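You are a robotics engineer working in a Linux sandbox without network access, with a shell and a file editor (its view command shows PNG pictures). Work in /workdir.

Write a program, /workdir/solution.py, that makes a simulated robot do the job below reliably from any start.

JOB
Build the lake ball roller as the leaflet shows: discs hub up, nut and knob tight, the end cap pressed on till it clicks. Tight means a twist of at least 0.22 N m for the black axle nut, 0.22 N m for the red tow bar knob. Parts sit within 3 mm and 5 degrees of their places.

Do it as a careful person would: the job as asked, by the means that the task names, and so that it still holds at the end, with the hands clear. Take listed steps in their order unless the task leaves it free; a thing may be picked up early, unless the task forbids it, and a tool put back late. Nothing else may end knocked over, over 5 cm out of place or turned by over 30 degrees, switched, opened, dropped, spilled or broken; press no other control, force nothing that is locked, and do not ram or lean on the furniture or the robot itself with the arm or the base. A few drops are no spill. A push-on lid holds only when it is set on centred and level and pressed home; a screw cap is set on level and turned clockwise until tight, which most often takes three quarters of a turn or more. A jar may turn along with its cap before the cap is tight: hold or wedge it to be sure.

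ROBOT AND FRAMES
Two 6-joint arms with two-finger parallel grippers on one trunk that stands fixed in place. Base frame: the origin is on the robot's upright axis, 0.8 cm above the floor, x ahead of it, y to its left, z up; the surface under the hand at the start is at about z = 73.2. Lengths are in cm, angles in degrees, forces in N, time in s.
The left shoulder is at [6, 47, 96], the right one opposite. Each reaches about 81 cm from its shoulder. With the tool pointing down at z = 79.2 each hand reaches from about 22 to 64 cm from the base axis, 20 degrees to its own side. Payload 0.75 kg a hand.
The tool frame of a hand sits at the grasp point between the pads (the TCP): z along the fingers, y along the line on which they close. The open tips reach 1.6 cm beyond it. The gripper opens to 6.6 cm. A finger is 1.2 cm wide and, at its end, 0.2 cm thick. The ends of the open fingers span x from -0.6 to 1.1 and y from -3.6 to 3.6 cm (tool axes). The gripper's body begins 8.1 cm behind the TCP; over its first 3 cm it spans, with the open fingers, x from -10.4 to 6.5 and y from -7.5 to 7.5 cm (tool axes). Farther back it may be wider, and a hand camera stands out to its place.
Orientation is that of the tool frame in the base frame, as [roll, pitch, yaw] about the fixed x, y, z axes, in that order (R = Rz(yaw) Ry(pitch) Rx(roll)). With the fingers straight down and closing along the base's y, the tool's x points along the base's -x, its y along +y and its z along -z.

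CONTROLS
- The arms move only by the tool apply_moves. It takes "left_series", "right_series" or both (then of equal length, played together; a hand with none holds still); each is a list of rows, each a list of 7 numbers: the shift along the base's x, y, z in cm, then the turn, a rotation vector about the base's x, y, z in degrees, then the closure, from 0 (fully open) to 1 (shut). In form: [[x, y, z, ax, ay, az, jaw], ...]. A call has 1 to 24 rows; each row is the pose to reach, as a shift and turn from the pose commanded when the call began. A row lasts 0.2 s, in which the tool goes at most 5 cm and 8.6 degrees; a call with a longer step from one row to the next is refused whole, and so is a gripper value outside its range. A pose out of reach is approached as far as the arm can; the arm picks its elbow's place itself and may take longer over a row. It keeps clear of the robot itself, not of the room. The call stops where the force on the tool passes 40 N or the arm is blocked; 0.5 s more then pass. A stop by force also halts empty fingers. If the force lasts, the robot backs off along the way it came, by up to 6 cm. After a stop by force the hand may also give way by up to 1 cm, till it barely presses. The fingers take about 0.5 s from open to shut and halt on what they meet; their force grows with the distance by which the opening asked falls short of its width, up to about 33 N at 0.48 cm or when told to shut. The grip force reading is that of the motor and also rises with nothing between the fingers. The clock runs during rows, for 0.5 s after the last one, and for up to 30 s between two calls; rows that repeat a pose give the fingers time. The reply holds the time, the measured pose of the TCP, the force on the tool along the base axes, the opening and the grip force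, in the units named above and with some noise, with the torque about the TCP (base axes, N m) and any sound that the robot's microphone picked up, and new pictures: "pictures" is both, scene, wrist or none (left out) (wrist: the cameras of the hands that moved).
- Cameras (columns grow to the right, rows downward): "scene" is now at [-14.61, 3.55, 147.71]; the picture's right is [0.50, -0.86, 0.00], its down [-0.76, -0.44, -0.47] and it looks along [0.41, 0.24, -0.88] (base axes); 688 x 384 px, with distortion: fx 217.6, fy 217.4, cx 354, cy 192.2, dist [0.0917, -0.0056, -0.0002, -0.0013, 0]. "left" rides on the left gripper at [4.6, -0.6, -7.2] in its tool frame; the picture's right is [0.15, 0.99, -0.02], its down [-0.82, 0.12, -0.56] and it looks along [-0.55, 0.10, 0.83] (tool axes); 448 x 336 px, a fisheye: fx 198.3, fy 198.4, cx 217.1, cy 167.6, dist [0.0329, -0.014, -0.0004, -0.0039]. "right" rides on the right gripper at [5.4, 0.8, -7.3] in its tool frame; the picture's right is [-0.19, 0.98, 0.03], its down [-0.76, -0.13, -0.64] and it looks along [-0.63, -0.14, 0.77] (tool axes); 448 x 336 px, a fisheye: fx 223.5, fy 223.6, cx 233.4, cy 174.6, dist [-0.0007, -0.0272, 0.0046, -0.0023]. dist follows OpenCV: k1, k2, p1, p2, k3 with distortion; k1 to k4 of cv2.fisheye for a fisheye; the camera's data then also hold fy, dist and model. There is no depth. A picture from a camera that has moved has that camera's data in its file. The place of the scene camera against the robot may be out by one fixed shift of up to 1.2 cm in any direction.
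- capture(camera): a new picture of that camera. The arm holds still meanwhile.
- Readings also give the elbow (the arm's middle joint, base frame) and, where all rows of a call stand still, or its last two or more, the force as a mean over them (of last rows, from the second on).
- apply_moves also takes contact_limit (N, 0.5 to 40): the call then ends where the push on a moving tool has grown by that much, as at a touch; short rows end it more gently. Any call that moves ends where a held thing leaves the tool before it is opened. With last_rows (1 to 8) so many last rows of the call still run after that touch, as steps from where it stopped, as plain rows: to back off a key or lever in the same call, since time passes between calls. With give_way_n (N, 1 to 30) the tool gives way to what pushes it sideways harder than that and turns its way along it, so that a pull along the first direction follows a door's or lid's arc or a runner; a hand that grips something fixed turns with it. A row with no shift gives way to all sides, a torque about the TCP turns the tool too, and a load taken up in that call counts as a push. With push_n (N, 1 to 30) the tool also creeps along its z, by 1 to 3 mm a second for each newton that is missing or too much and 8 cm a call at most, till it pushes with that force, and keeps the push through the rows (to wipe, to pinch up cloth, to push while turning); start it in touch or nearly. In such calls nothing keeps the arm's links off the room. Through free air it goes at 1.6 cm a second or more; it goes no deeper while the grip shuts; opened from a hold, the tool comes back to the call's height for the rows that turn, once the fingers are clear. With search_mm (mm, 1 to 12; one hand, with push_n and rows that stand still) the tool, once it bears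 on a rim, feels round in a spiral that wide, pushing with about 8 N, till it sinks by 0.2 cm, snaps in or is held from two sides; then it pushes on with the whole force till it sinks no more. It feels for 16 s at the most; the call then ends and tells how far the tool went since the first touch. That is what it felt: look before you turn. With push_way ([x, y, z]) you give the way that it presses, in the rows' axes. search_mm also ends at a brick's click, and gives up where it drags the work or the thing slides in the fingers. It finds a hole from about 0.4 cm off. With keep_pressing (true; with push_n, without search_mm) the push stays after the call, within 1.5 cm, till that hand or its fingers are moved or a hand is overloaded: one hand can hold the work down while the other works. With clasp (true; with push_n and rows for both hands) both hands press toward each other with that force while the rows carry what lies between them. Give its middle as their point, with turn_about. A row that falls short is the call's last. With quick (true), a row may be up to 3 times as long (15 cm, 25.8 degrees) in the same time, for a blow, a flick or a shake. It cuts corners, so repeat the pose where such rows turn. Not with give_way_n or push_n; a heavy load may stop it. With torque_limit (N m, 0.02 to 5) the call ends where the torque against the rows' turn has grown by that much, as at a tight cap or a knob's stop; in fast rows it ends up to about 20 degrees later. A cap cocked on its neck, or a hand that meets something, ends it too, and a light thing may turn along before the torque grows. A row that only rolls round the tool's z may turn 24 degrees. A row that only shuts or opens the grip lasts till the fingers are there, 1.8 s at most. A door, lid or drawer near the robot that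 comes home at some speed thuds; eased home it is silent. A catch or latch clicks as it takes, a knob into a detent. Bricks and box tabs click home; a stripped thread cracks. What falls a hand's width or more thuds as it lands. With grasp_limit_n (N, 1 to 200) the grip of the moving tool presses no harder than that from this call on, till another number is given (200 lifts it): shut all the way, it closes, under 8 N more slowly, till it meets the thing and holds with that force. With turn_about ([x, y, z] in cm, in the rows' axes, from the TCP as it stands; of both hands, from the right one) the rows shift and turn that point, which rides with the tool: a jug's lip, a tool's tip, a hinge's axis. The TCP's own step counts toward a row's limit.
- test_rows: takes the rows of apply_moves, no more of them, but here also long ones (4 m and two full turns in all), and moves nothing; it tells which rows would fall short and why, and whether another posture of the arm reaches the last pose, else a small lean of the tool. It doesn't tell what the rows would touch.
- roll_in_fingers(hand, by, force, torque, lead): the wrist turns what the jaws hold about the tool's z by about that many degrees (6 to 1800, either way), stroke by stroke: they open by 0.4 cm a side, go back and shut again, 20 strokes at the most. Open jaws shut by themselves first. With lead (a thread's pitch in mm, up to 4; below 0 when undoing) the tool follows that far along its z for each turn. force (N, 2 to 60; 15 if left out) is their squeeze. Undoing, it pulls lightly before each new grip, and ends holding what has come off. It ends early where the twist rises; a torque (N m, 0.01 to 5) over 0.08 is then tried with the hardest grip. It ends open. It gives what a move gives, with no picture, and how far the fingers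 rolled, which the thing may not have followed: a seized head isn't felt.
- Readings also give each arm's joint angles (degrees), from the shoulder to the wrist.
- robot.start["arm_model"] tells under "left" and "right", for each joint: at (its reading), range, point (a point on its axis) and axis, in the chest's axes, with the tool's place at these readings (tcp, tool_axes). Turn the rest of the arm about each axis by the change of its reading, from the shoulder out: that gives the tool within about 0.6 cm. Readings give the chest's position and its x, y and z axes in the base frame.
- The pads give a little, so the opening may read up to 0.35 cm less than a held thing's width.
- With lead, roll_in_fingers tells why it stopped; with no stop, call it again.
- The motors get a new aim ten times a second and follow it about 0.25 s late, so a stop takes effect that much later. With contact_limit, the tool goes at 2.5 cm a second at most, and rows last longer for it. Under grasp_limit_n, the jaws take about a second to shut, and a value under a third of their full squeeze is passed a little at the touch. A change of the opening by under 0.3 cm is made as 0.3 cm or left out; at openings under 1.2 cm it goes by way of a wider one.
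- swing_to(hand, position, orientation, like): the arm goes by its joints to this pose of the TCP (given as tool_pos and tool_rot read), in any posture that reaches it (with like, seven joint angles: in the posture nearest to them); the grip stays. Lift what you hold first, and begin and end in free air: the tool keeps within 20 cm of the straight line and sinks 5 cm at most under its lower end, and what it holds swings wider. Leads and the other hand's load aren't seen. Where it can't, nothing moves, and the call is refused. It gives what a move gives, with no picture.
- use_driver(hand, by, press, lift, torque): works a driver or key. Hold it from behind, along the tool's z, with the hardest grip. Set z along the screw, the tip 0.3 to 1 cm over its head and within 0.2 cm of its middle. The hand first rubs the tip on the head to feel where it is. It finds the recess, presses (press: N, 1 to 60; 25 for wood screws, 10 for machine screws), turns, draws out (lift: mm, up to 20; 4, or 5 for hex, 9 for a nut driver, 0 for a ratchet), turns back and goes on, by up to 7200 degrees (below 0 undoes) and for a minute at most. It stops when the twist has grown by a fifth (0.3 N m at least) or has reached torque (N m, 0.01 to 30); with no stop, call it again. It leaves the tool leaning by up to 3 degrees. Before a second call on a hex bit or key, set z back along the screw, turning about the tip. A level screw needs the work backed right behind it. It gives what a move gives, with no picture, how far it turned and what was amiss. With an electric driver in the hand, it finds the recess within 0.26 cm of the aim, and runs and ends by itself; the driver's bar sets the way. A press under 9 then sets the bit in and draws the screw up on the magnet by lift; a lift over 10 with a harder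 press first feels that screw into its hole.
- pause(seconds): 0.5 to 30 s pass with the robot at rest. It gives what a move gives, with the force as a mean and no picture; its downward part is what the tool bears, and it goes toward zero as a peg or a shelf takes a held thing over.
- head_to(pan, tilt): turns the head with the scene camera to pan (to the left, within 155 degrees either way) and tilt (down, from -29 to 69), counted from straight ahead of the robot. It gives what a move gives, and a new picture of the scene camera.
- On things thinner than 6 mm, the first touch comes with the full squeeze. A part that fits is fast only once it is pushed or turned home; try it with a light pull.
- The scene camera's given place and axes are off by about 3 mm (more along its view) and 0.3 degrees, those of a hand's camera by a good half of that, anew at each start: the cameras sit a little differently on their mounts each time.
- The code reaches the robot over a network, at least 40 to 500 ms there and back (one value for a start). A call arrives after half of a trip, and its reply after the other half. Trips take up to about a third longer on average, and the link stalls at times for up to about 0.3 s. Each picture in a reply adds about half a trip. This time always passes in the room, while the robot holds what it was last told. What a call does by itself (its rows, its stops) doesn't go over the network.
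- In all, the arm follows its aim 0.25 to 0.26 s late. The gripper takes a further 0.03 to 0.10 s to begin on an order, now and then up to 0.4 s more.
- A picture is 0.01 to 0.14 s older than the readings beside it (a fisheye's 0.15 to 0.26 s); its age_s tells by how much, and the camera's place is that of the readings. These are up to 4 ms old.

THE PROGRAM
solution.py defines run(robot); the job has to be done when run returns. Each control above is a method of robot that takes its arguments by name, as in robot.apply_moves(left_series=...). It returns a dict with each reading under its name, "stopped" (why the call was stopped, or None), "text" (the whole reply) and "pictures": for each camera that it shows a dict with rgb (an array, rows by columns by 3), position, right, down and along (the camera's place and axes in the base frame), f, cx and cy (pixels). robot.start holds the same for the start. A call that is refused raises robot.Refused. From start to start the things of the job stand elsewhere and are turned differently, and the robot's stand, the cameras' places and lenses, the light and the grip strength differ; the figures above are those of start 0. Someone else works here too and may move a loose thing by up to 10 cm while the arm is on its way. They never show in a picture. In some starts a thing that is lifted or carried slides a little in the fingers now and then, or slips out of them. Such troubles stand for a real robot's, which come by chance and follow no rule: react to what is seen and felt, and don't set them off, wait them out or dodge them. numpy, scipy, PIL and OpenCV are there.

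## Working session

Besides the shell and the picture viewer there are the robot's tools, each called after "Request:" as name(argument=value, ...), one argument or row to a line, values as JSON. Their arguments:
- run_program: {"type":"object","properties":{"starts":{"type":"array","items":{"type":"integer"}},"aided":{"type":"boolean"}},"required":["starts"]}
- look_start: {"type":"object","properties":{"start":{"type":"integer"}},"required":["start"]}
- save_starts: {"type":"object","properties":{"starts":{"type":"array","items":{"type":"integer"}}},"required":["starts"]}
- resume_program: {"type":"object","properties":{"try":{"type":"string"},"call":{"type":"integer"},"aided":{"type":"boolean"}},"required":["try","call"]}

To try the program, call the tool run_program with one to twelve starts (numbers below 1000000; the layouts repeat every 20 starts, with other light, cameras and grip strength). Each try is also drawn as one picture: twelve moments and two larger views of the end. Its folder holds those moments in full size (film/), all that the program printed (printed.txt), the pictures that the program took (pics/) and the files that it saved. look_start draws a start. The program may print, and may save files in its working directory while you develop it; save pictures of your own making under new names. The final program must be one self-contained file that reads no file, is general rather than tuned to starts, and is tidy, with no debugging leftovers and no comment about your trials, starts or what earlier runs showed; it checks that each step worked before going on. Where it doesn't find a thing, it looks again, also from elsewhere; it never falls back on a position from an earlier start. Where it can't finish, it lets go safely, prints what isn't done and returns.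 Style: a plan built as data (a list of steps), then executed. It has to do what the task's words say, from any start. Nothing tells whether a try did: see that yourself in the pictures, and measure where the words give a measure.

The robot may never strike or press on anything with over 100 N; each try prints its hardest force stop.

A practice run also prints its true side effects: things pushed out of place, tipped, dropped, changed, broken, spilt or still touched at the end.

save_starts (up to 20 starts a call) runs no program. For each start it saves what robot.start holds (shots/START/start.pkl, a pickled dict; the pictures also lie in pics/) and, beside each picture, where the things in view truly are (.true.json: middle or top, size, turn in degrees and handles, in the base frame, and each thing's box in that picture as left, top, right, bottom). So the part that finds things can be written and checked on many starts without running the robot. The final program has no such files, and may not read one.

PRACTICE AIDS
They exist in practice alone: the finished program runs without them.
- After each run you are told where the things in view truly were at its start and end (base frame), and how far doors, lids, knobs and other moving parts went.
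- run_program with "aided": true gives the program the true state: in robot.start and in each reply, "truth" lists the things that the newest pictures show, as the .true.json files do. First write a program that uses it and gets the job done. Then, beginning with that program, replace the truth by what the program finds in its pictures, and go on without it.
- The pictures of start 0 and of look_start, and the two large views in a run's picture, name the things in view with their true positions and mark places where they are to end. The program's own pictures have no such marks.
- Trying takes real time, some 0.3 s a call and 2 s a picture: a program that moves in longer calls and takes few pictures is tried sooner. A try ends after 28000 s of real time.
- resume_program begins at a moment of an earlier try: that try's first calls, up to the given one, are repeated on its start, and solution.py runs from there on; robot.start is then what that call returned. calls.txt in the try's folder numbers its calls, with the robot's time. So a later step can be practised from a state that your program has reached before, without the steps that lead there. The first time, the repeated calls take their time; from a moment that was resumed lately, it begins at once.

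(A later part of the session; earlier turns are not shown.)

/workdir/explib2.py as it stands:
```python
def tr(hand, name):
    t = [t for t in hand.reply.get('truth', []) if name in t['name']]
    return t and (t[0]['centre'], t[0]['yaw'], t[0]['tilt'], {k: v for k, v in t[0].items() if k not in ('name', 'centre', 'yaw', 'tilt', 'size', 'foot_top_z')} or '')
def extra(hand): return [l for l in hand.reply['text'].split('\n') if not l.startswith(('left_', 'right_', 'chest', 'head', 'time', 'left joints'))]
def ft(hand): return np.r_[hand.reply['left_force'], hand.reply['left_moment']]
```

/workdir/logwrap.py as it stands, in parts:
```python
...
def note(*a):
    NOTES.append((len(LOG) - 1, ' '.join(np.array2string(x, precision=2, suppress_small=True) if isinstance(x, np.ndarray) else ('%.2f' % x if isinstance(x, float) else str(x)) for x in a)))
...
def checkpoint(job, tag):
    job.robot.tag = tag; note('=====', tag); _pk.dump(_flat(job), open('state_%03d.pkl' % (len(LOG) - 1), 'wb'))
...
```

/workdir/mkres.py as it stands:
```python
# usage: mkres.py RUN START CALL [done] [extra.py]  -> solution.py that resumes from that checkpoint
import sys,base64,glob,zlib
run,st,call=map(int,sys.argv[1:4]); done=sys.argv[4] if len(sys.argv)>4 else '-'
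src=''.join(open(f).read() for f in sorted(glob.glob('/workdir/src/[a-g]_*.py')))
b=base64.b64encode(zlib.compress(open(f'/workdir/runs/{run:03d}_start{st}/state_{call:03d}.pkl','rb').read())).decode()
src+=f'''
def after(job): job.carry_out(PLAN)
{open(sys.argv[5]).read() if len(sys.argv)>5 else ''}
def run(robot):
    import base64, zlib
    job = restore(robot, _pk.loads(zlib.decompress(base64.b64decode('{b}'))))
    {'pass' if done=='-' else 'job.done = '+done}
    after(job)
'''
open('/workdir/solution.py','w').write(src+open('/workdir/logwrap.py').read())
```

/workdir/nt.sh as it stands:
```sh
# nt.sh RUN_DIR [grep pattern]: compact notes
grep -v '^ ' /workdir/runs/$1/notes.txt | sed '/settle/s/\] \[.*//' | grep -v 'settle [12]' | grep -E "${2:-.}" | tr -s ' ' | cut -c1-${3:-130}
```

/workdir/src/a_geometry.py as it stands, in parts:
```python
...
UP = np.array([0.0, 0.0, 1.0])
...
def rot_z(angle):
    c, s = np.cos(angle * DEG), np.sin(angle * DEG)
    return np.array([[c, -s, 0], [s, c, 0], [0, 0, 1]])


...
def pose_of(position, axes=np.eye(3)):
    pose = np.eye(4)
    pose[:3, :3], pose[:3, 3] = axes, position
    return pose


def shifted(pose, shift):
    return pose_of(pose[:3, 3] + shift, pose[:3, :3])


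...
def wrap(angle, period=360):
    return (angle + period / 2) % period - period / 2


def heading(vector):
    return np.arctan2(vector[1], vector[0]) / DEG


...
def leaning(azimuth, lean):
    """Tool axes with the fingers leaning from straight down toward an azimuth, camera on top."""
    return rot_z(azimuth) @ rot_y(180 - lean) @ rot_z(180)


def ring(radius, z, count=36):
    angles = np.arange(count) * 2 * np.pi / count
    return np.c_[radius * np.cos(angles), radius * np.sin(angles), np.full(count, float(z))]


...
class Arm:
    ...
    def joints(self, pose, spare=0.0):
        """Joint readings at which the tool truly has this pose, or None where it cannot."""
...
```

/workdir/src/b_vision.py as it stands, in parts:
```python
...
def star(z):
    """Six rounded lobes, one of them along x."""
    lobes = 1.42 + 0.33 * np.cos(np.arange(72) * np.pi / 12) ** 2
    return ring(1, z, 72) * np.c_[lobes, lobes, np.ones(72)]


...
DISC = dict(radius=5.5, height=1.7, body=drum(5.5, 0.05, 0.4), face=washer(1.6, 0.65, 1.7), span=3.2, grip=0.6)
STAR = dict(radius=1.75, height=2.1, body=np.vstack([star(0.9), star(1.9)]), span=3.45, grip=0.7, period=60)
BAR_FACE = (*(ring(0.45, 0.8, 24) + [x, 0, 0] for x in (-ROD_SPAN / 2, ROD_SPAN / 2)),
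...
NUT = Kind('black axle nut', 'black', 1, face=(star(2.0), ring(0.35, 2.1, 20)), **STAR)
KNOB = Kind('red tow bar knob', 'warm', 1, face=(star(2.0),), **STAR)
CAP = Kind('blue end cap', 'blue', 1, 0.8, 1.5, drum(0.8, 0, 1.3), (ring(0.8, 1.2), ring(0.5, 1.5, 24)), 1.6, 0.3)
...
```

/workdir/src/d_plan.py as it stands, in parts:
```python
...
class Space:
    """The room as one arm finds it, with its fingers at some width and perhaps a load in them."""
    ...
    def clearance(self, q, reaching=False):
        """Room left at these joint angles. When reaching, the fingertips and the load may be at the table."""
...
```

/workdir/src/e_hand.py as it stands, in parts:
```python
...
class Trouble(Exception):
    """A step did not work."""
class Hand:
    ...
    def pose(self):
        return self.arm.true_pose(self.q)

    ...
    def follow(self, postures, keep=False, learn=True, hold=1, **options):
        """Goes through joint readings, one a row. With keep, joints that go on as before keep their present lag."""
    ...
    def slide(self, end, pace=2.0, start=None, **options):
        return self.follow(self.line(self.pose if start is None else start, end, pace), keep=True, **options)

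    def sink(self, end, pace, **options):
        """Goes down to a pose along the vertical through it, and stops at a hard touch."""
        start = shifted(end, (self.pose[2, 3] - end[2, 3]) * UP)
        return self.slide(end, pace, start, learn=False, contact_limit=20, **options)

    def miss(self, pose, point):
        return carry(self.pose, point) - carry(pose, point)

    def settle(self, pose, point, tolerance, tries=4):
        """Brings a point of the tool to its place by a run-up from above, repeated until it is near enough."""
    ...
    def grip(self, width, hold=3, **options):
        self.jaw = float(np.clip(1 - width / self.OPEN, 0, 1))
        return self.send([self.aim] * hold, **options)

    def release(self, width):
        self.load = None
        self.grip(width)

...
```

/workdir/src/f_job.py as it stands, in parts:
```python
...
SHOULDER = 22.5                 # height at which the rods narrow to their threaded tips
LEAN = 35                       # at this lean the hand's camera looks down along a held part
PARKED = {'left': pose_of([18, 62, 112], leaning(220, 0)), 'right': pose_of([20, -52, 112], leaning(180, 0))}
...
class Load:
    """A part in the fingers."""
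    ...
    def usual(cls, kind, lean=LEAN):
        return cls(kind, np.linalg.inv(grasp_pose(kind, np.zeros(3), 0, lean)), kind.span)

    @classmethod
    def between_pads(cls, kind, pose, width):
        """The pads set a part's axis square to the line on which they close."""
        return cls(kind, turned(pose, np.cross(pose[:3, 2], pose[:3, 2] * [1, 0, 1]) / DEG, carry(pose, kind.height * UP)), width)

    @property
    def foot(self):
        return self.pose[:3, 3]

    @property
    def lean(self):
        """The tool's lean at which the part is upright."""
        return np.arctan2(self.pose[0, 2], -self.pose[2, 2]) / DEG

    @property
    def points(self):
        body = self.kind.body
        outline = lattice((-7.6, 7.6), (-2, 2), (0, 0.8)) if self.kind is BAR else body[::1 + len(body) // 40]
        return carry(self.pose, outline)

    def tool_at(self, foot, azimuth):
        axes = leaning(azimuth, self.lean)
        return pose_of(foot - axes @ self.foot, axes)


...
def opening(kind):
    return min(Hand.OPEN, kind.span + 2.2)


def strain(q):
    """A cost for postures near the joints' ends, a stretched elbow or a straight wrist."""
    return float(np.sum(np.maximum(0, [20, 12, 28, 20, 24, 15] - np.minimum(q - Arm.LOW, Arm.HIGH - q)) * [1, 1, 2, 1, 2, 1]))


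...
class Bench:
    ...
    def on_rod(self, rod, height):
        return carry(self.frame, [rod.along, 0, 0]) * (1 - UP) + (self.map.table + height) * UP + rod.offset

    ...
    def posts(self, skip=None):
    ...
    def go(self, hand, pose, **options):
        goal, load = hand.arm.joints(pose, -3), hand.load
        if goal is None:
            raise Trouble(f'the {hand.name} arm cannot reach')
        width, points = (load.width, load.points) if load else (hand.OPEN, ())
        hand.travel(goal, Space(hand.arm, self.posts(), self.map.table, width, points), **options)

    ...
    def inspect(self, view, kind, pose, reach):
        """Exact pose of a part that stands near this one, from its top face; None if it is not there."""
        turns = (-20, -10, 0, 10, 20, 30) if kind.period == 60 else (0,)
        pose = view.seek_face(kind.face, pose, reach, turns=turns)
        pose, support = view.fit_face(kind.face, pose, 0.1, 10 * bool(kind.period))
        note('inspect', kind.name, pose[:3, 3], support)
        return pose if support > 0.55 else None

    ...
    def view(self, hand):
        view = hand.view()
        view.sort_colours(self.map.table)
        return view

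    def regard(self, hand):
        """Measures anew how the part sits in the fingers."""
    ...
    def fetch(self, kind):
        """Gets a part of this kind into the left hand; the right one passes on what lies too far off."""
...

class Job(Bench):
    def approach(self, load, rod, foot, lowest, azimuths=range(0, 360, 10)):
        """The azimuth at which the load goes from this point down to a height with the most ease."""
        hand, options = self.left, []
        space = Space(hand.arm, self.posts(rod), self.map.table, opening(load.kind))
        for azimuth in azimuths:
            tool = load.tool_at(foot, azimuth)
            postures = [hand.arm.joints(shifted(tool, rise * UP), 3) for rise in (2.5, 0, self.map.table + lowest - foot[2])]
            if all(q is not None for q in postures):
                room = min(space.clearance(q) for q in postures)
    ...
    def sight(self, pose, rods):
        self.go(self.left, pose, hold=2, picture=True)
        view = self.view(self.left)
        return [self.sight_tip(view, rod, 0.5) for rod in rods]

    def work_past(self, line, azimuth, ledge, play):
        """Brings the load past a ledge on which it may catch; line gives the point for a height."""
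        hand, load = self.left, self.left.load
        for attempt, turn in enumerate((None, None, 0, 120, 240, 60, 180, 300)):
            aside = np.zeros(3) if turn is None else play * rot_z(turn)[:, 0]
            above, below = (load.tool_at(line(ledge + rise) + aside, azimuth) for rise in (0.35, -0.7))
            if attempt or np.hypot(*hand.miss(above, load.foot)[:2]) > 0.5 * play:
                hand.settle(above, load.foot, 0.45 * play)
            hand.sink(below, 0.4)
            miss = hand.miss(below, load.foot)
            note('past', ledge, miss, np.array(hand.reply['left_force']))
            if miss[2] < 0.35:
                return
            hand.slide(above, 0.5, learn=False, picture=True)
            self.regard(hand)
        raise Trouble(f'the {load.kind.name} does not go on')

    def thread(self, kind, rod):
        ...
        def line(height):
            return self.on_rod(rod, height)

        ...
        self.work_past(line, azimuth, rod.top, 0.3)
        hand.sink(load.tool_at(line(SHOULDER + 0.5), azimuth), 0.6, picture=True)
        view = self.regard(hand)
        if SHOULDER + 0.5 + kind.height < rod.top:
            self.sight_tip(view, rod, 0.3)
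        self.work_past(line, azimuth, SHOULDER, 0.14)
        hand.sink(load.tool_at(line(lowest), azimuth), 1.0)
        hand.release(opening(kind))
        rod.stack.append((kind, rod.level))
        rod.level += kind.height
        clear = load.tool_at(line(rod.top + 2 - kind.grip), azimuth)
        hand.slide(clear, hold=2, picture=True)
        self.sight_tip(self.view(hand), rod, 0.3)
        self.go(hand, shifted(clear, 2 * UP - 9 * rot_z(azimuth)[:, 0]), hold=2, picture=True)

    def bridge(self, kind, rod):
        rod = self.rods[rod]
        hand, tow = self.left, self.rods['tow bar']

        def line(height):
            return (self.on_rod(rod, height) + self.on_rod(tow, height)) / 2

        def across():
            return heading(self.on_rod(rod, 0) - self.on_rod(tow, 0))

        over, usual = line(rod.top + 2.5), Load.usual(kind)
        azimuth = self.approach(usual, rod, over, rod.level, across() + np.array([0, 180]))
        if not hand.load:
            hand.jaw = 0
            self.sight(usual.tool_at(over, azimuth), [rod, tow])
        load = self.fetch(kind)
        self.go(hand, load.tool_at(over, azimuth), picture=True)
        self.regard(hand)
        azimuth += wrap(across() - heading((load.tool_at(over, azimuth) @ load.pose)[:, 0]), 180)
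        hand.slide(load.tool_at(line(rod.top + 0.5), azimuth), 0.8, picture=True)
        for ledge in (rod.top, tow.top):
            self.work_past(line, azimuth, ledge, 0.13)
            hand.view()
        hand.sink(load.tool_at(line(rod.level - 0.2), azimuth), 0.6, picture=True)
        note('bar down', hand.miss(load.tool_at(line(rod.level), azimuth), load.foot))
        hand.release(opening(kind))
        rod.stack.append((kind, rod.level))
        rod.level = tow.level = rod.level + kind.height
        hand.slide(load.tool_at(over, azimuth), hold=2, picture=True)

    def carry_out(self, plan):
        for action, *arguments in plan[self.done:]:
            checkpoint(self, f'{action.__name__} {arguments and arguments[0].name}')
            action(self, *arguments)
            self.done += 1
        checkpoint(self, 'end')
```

```bash
cd /workdir
python3 - <<'E'
p='/workdir/src/b_vision.py'; s=open(p).read()
s=s.replace('"""Six rounded lobes, one of them along x."""','"""Six rounded lobes, one of them along y."""').replace("0.33 * np.cos(np.arange(72)","0.33 * np.sin(np.arange(72)")
s=s.replace("span=3.45, grip=0.7","span=3.25, grip=0.7")
open(p,'w').write(s)
p='/workdir/src/e_hand.py'; s=open(p).read()
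s=s.replace('''    @property
    def lag(self):''','''    @property
    def azimuth(self):
        return heading(self.pose[:, 1]) + 90

    @property
    def twist(self):
        """Torque against a clockwise turn about the vertical: the mean of two ways to read it."""
        moment, along = np.array(self.reply[self.name + '_moment']), self.pose[:3, 2]
        return (moment[2] + moment @ along / along[2]) / 2

    @property
    def lag(self):''')
open(p,'w').write(s)
p='/workdir/src/f_job.py'; s=open(p).read()
s=s.replace('''        for attempt, turn in enumerate((None, None, 0, 120, 240, 60, 180, 300)):
            aside = np.zeros(3) if turn is None else play * rot_z(turn)[:, 0]
            above, below = (load.tool_at(line(ledge + rise) + aside, azimuth) for rise in (0.35, -0.7))''','''        for attempt, aside in enumerate(SEARCH * play):
            above, below = (load.tool_at(line(ledge + rise) + aside, azimuth) for rise in (0.35, -0.6))''')
s=s.replace("if miss[2] < 0.35:","if miss[2] < 0.32:")
s=s.replace('''class Job(Bench):
''','''SEARCH = np.vstack([np.zeros((2, 3)), ring(1.2, 0, 6)[[0, 2, 4, 1, 3, 5]], ring(2.3, 0, 9)])


class Job(Bench):
''')
a=s.index('    def carry_out')
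s=s[:a]+'''    def bring(self, kind, rod, lowest):
        """Brings a part to just over a rod's tip. Returns the hand's azimuth."""
        hand, over = self.left, self.on_rod(rod, rod.top + 2.5)
        if not hand.load:
            usual = Load.usual(kind)
            self.sight(usual.tool_at(over - (kind.grip + 1) * UP, self.approach(usual, rod, over, lowest)), [rod])
        load = self.fetch(kind)
        azimuth = self.approach(load, rod, over, lowest)
        self.go(hand, load.tool_at(over, azimuth), picture=True)
        self.regard(hand)
        hand.slide(load.tool_at(self.on_rod(rod, rod.top + 0.5), azimuth), 0.8)
        return azimuth

    def set_on(self, kind, rod):
        """Sets a nut or knob on its thread."""
        hand, rod = self.left, self.rods[rod]
        azimuth, load = self.bring(kind, rod, rod.level + THREAD), hand.load
        self.work_past(lambda height: self.on_rod(rod, height), azimuth, rod.top, 0.1)
        seat = load.tool_at(self.on_rod(rod, rod.level + THREAD - 0.3), azimuth)
        hand.sink(seat, 0.4, picture=True)
        note('on thread', hand.miss(seat, load.foot), tr(hand, kind.name), ft(hand))
        rod.flats, rod.pad = hand.azimuth, np.array([0.3, load.foot[1], 1.0])
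        hand.release(opening(kind))
        rod.stack.append((kind, rod.level + THREAD))
        hand.slide(shifted(seat, (rod.top - rod.level) * UP), hold=2, picture=True)
        self.inspect(self.view(hand), kind, pose_of(self.on_rod(rod, rod.level + THREAD), rot_z(rod.flats)), 0.5)
        note('left on', tr(hand, kind.name))

    def stroke(self, rod, pose_at):
        """The easiest way to turn a nut, as the lean and the azimuths from which and to which the hand turns."""
        arm, options = self.left.arm, []
        space = Space(arm, self.posts(rod), self.map.table, 4.8)
        for lean in (-8, -15, -22, -29, -36, -43):
            costs = []
            for azimuth in rod.flats + np.arange(0, 360, 20):
                postures = [arm.joints(shifted(pose_at(azimuth, lean), rise * UP)) for rise in (0, 4)]
                if any(q is None for q in postures) or abs(postures[0][5]) > 150:
                    costs.append(np.inf)
                else:
                    q = postures[0]
                    costs.append(strain(q) + 2 * max(0, 72 - q[2]) + 10 / np.clip(space.clearance(q), 0.01, 1))
            options += [(np.roll(costs, -first)[:1 + sweep // 20].max() - lean + 6000 / sweep, lean, 20 * first + sweep, 20 * first)
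                        for first in range(0, 18, 3) for sweep in (60, 120, 180)]
        cost, lean, start, end = min(options)
        note('stroke', np.array(min(options)))
        if np.isinf(cost):
            raise Trouble(f'the hand cannot turn at the {rod.name}')
        return lean, rod.flats + start, rod.flats + end

    def tighten(self, kind, rod):
        """Turns a nut or knob down, stroke by stroke, until it has resisted well beyond the twist asked for."""
        hand, rod = self.left, self.rods[rod]
        turns, firm = 0.0, 0

        def pose_at(azimuth, lean):
            middle = self.on_rod(rod, rod.level + max(THREAD - PITCH * turns, 0) + 1.5)
            return pose_of(middle, leaning(azimuth, lean)) @ pose_of(-rod.pad)

        def arc(a, b, step):
            return [hand.arm.joints(pose_at(azimuth, lean), -5) for azimuth in np.linspace(a, b, 2 + int(abs(a - b) / step))[1:]]

        lean, start, end = self.stroke(rod, pose_at)
        hand.jaw = 1 - 4.8 / hand.OPEN
        self.go(hand, shifted(pose_at(start, lean), 4 * UP))
        hand.slide(pose_at(start, lean), 1.0)
        while firm < 4 and turns < 2 * THREAD / PITCH:
            hand.grip(0)
            azimuth, wary = start, firm > 0
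            while firm < 4 and azimuth > end + 2:
                target = max(azimuth - 5, end) if wary else end
                stopped = hand.follow(arc(azimuth, target, 6), learn=False, hold=2, **({} if wary else {'torque_limit': 0.3}))
                azimuth = target + wrap(hand.azimuth - target) if stopped else target
                if not stopped:
                    firm = (firm + 1 + (hand.twist > 0.55)) * (hand.twist > 0.3)
                wary = bool(stopped) or firm > 0
                note('turn', turns, hand.width, azimuth - start, hand.twist, firm, ft(hand), hand.miss(pose_at(azimuth, lean), rod.pad))
            turns += (start - azimuth) / 360
            hand.grip(4.8, picture=True)
            note('stroke end', tr(hand, kind.name))
            if firm < 4:
                hand.follow(arc(azimuth, start, 8))
        hand.slide(shifted(hand.pose, 4 * UP))
        rod.stack[-1] = kind, rod.level
        rod.level += kind.height

'''+s[a:]
s=s.replace("LEAN = 35 ","THREAD, PITCH = 0.75, 0.125      # way of a nut from the start of its thread to its seat, and in one turn\nLEAN = 35 ")
s=s.replace('''        rod.stack.append((kind, rod.level))
        rod.level = tow.level = rod.level + kind.height''','''        rod.stack.append((kind, SHOULDER))
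        rod.level = tow.level = SHOULDER + kind.height''').replace("line(rod.level - 0.2)","line(SHOULDER - 0.1)")
open(p,'w').write(s)
E
cat explib2.py >> logwrap.py
cat > exp.py <<'E'
def after(job):
    hand = job.left
    for r in job.rods.values(): r.level = 23.3
    job.rods['tow bar'].top = 24.8
    for kind, rod in ((KNOB, 'tow bar'), (NUT, 'axle')):
        job.set_on(kind, rod)
        checkpoint(job, 'set')
        job.tighten(kind, rod)
        checkpoint(job, 'tight')
    rod = job.rods['axle']
    az = job.bring(CAP, rod, rod.level); load = hand.load
    above = load.tool_at(job.on_rod(rod, rod.top + 0.35), az)
    hand.settle(above, load.foot, 0.05, 5)
    job.az = az
    checkpoint(job, 'cap')
    for h in np.arange(rod.top, 23.5, -0.25):
        p = load.tool_at(job.on_rod(rod, h), az)
        hand.slide(p, 0.4, start=shifted(p, 0.25 * UP), learn=False, picture=True)
        m = hand.miss(p, load.foot)
        note('sink', h, m, ft(hand), hand.width, tr(hand, 'cap'), extra(hand))
        if hand.reply['left_force'][2] > 32 or 'click' in hand.reply['text']: break
    hand.release(opening(CAP))
    hand.slide(shifted(above, 2 * UP), hold=2, picture=True)
E
python3 mkres.py 13 0 93 - exp.py; python3 -c "import solution"; python3 - <<'E'
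import json,glob,collections
C=collections.Counter()
for f in glob.glob('/workdir/shots/*/pics/*.true.json'):
    for t in json.load(open(f))['things']: C[t['name'],t.get('tilt')]+=1
print(C)
E
```

```text
Counter({('black spacer', 0): 240, ('green disc', 0): 180, ('white bush', 0): 120, ('orange disc', 0): 120, ('grey sleeve', 0): 120, ('yellow rope bobbin', 0): 60, ('side bar', 0): 60, ('black axle nut', 0): 60})
```

Request:
resume_program(
  try="013_start0",
  call=326,
  aided=true,
)

```text
start 0: the program ran to its end; ended at 1861 s after 329 calls; force stops 1, the hardest at 40 N; side effects: none; picture: runs/019_start0/film.png
truly, at the start (base frame, cm): white bush middle [32.1, 7.5, 73.8], turned -108.0 degrees; orange disc middle [60.6, 11.9, 74.0], turned -178.0 degrees; black spacer middle [46.5, 15.7, 74.5], turned 45.0 degrees; green disc middle [42.6, 46.4, 74.0], turned 113.0 degrees; black spacer middle [32.2, -23.7, 74.5], turned -16.0 degrees; green disc middle [67.6, 66.0, 74.0], turned -74.0 degrees; black spacer middle [47.9, 28.0, 74.5], turned -131.0 degrees; green disc middle [47.9, 66.4, 74.0], turned 120.0 degrees; black spacer middle [60.9, -7.1, 74.5], turned 88.0 degrees; orange disc middle [59.9, 49.7, 74.0], turned -176.0 degrees; white bush middle [41.2, -8.2, 73.8], turned -14.0 degrees; grey sleeve middle [48.2, -1.9, 79.0], turned -124.0 degrees; yellow rope bobbin middle [40.3, -13.4, 74.4], turned -43.0 degrees; grey sleeve middle [47.2, -7.4, 79.0], turned 139.0 degrees; side bar middle [38.9, 19.6, 75.2], turned -66.0 degrees; black axle nut middle [32.1, 2.7, 74.2], turned 33.0 degrees
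truly, at the end (base frame, cm): orange disc middle [54.5, 29.6, 76.0], turned 180.0 degrees; green disc middle [54.6, 29.6, 80.3], turned 52.0 degrees; green disc middle [54.5, 29.7, 89.0], turned -107.0 degrees; black spacer middle [54.5, 29.5, 82.5], turned -134.0 degrees; green disc middle [54.5, 29.5, 84.6], turned 47.0 degrees; orange disc middle [54.5, 29.6, 93.3], turned -117.0 degrees; grey sleeve middle [53.4, 20.6, 78.8], turned -16.0 degrees; yellow rope bobbin middle [53.4, 20.5, 84.7], turned 10.0 degrees; grey sleeve middle [53.5, 20.4, 90.7], turned 167.0 degrees; side bar middle [53.9, 25.1, 96.1], turned 84.0 degrees; black axle nut middle [54.5, 29.6, 97.5], turned 174.0 degrees; red tow bar knob middle [53.4, 20.5, 97.5], turned 108.0 degrees; blue end cap middle [54.5, 29.6, 99.6], turned 148.0 degrees; bar rest middle [37.5, 22.1, 74.0], turned -107.0 degrees
```

```bash
cd /workdir && sh nt.sh 019_start0 . 170 | grep -v 'stroke end' | awk '!/ turn /||$7!=0||(n++%6==0)'
```

```text
0 approach [32.59 0. 1.85]
3 tip tow bar [-0.02 0.07 0. ] 0.61
3 pick left red tow bar knob [45.95 4.09] [ 80. 267.39 35. ]
6 inspect red tow bar knob [45.91 4.12 73. ] 1.00
6 pick left red tow bar knob [45.95 4.09] [ 94.72 296.81 35. ]
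7 inspect red tow bar knob [45.9 4.09 73.02] 1.00
8 down [ 0.22 -0.13 0.3 ]
9 settle 0 [ 0.28 -0.02 0.24
11 grip 2.95
11 inspect red tow bar knob [46.08 4.13 72.94] 0.86
12 approach [31.2 0. 1.93]
15 regard [ 0. 0. -0.04] 0.88 0.00
17 settle 0 [-0.04 -0.03 0.08
20 settle 3 [ 0.02 -0.09 -0.04
21 past 24.80 [ 0.18 -0.04 0.53] [ 0.9 -2.9 10.6]
22 regard [ 0.02 0.01 -0. ] 0.88 0.00
23 settle 0 [-0.05 -0.09 0.01
26 settle 3 [ 0.01 -0.08 0.04
27 past 24.80 [0.25 0.11 0.53] [ 2.2 -1.3 11.1]
28 regard [-0.02 -0. -0.03] 0.88 0.00
29 settle 0 [-0.12 -0.05 -0.05
31 past 24.80 [ 0.37 -0.05 0.5 ] [ 4.1 -3.8 12.9]
32 regard [-0.03 0.02 0.01] 0.88 0.00
33 settle 0 [-0. -0.13 0.06
35 past 24.80 [ 0.23 -0.04 0.5 ] [ 3. -3.7 11.8]
36 regard [ 0.03 -0.02 0. ] 0.86 0.00
37 settle 0 [-0.1 -0.07 0.11
40 settle 3 [ 0.01 0.03 -0.04
41 past 24.80 [ 0.09 -0.05 0.09] [ 0.8 -1.3 4. ]
42 on thread [ 0.06 -0.2 0.21] ([53.4, 20.5, 98.3], 120.0, 0, '') [ 2.1 -3.3 8.7 0.04 0.35 0.13]
44 inspect red tow bar knob [53.5 20.24 97.01] 1.00
44 left on ([53.4, 20.5, 98.3], 120.0, 0, '')
44 ===== set
44 stroke [132. -22. 180. 120.]
49 turn 0.00 2.95 -60.00 0.09 0 [-8.1 3.2 -3.3 -0.33 -0.44 0.13] [ 0.07 -0.06 0.2 ]
73 turn 1.00 2.95 -60.00 0.06 0 [-8.4 0.9 -3. -0.02 -0.39 0.13] [ 0.06 -0.06 -0.02]
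97 turn 2.00 2.95 -60.00 0.11 0 [-8.2 3.2 -0.6 -0.1 -0.15 0.13] [ 0.06 -0. 0.03]
121 turn 3.00 2.95 -60.00 0.02 0 [-6.7 1.5 -0.5 -0.08 -0.25 0.06] [ 0.07 -0.07 -0.05]
145 turn 4.00 2.95 -60.00 0.07 0 [-7. 2. -2.8 -0.16 -0.36 0.12] [ 0.07 -0.04 0.07]
169 turn 5.00 2.95 -60.00 0.06 0 [-6. 1.1 -1.2 0.18 -0.15 0.1 ] [ 0.14 -0.12 -0.06]
189 turn 5.83 2.95 -60.00 0.39 1 [-8.1 2. -4.7 0.07 -0.46 0.48] [ 0.05 -0.03 -0.11]
193 turn 6.00 2.95 -5.00 0.44 2 [ 10.9 -10. 0.3 0.59 -0.08 0.56] [ 0.01 -0.08 0.04]
194 turn 6.00 2.95 -10.00 0.49 3 [ 12.3 -10.6 0.4 0.49 0.06 0.59] [ 0.02 -0.06 0.06]
195 turn 6.00 2.97 -15.00 0.60 5 [10.7 -9.1 0.4 0.31 -0.03 0.66] [ 0.03 -0.06 0.05]
197 ===== tight
197 approach [32.46 10. 1.85]
199 tip axle [-0.26 0.18 -0. ] 0.69
199 pick left black axle nut [32.09 2.61] [ 46.61 -147.45 35. ]
201 inspect black axle nut [32.11 2.65 72.97] 0.93
202 down [-0.13 -0.02 -0.06]
203 grip 2.97
203 inspect black axle nut [32.26 2.45 72.87] 0.63
204 approach [31.42 10. 1.91]
206 regard [ 0.04 -0.02 -0.11] 0.70 0.00
208 past 26.60 [0.08 0.12 0.36] [ 1.6 -1.4 9.6]
209 regard [-0.03 0.01 0.02] 0.73 0.00
210 settle 0 [-0.11 0. 0.02
213 settle 3 [ 0.05 -0.02 0.05
214 past 26.60 [ 0.01 -0.03 -0.37] [-6.3 2.6 -1. ]
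215 on thread [-0.01 -0.06 0.42] ([54.4, 29.6, 98.5], -170.0, 1, '') [ 2.2 -0.9 4.1 0.06 0.17 0.11]
217 inspect black axle nut [54.54 29.41 97. ] 0.96
217 left on ([54.5, 29.6, 98.3], -170.0, 0, '')
217 ===== set
217 stroke [ 85.12 -8. 240. 60. ]
229 turn 0.50 2.95 -180.00 0.07 0 [-9.8 1.7 -0.6 -0.01 -0.38 0.1 ] [ 0.12 -0.01 -0.04]
265 turn 3.50 2.95 -180.00 0.10 0 [-11.8 1.6 1.6 0.05 -0.22 0.11] [ 0.16 0.05 -0.02]
294 STOP stopped in row 3 (left hand): the torque grew by the amount asked; the commanded pose is now the measured one
295 turn 6.00 2.95 -10.71 0.37 1 [13.8 -7.5 -0.2 0.06 0.16 0.38] [ 0.01 -0.04 -0. ]
296 turn 6.00 2.95 -15.71 0.53 2 [13.4 -6.6 -0.4 0.08 0. 0.53] [ 0.02 -0.03 -0. ]
297 turn 6.00 2.95 -20.71 0.58 4 [16. -8.5 -0.6 0.28 0.34 0.61] [ 0. -0.03 0.01]
299 ===== tight
299 approach [21.45 10. 2.8 ]
301 tip axle [ 0.12 -0.15 0. ] 0.64
301 pick left blue end cap [28.04 2.37] [ 52. 216. 35.]
303 inspect blue end cap [28.03 2.35 73. ] 1.00
304 down [-0.39 0.34 -0.05]
305 settle 0 [0.06 0.12 0.76
307 grip 1.50
307 inspect blue end cap [28.17 2.2 73.02] 1.00
308 approach [20.57 10. 2.92]
310 regard [ 0.01 -0.01 0.01] 0.88 0.00
312 settle 0 [-0.29 0.18 0.24
314 ===== cap
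315 sink 26.60 [ 0.05 -0.03 -0.16] [ 9.5 -5.7 0.9 0.06 0.23 0.1 ] 1.50 ([54.5, 29.6, 100.2], 149.0, 1, '') []
316 sink 26.35 [ 0.01 -0.05 0.11] [ 9.4 -4.1 -2.1 0. -0.13 -0.04] 1.50 ([54.4, 29.6, 100.3], 149.0, 0, '') []
317 sink 26.10 [ 0.03 -0.01 -0.23] [-1.1 0.1 5.2 -0.05 0.03 -0.01] 1.50 ([54.4, 29.6, 99.7], 149.0, 0, '') []
318 sink 25.85 [0.03 0.01 0.03] [12. -6.3 2.5 0.12 0.12 0.07] 1.50 ([54.4, 29.7, 99.7], 148.0, 0, '') []
319 sink 25.60 [ 0.04 -0.01 0.25] [-1. -0.2 6.9 0.08 0.16 0.13] 1.50 ([54.4, 29.6, 99.7], 149.0, 0, '') []
320 sink 25.35 [ 0.14 -0.04 0.47] [ 1.2 -3. 14.5 0.14 0.18 0.06] 1.50 ([54.5, 29.6, 99.7], 148.0, 1, '') []
321 sink 25.10 [ 0.11 -0.04 0.64] [ 1.3 -3. 18.6 0.1 0.18 0.1 ] 1.50 ([54.5, 29.6, 99.6], 148.0, 0, '') ['heard: snap']
322 sink 24.85 [ 0.13 -0.04 0.86] [ 1.1 -3.8 24.1 0.21 0.02 0.02] 1.50 ([54.5, 29.6, 99.6], 149.0, 0, '') []
323 sink 24.60 [ 0.16 -0.05 0.68] [ 3.8 -3.8 28.4 0.24 0.09 0.1 ] 1.50 ([54.5, 29.6, 99.6], 149.0, 0, '') []
324 sink 24.35 [ 0.03 -0.03 0.85] [12.7 -6.6 18.7 -0.15 -0.66 -0.27] 1.50 ([54.5, 29.6, 99.6], 149.0, 1, '') []
325 sink 24.10 [ 0.04 -0.05 1.08] [14.2 -9.4 30.3 0.14 0.02 0.03] 1.50 ([54.5, 29.6, 99.6], 149.0, 1, '') []
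326 STOP stopped in row 3 (left hand): the force on the tool passed its limit at 40 N (the readings are from after the stop); the commanded pose is now the measured one
326 sink 23.85 [ 0.08 -0.08 1.35] [-2.9 0.3 4.6 0.08 0.1 0.07] 1.50 ([54.5, 29.6, 99.6], 149.0, 1, '') ['stops so far: 1, the hardest at 40 N', 'stopped in row 3 (left ha
327 sink 23.60 [ 0.11 -0.08 1.57] [-5.2 -1. 14.8 0.32 0.23 0.19] 1.50 ([54.5, 29.6, 99.6], 148.0, 0, '') ['stops so far: 1, the hardest at 40 N']
```

```bash
cd /workdir && wc -l src/*.py && cat build.sh
```

```text
  160 src/a_geometry.py
  341 src/b_vision.py
  167 src/c_map.py
  116 src/d_plan.py
  194 src/e_hand.py
  534 src/f_job.py
   16 src/g_plan.py
 1528 total
cat /workdir/src/[a-g]_*.py /workdir/logwrap.py > /workdir/solution.py
```

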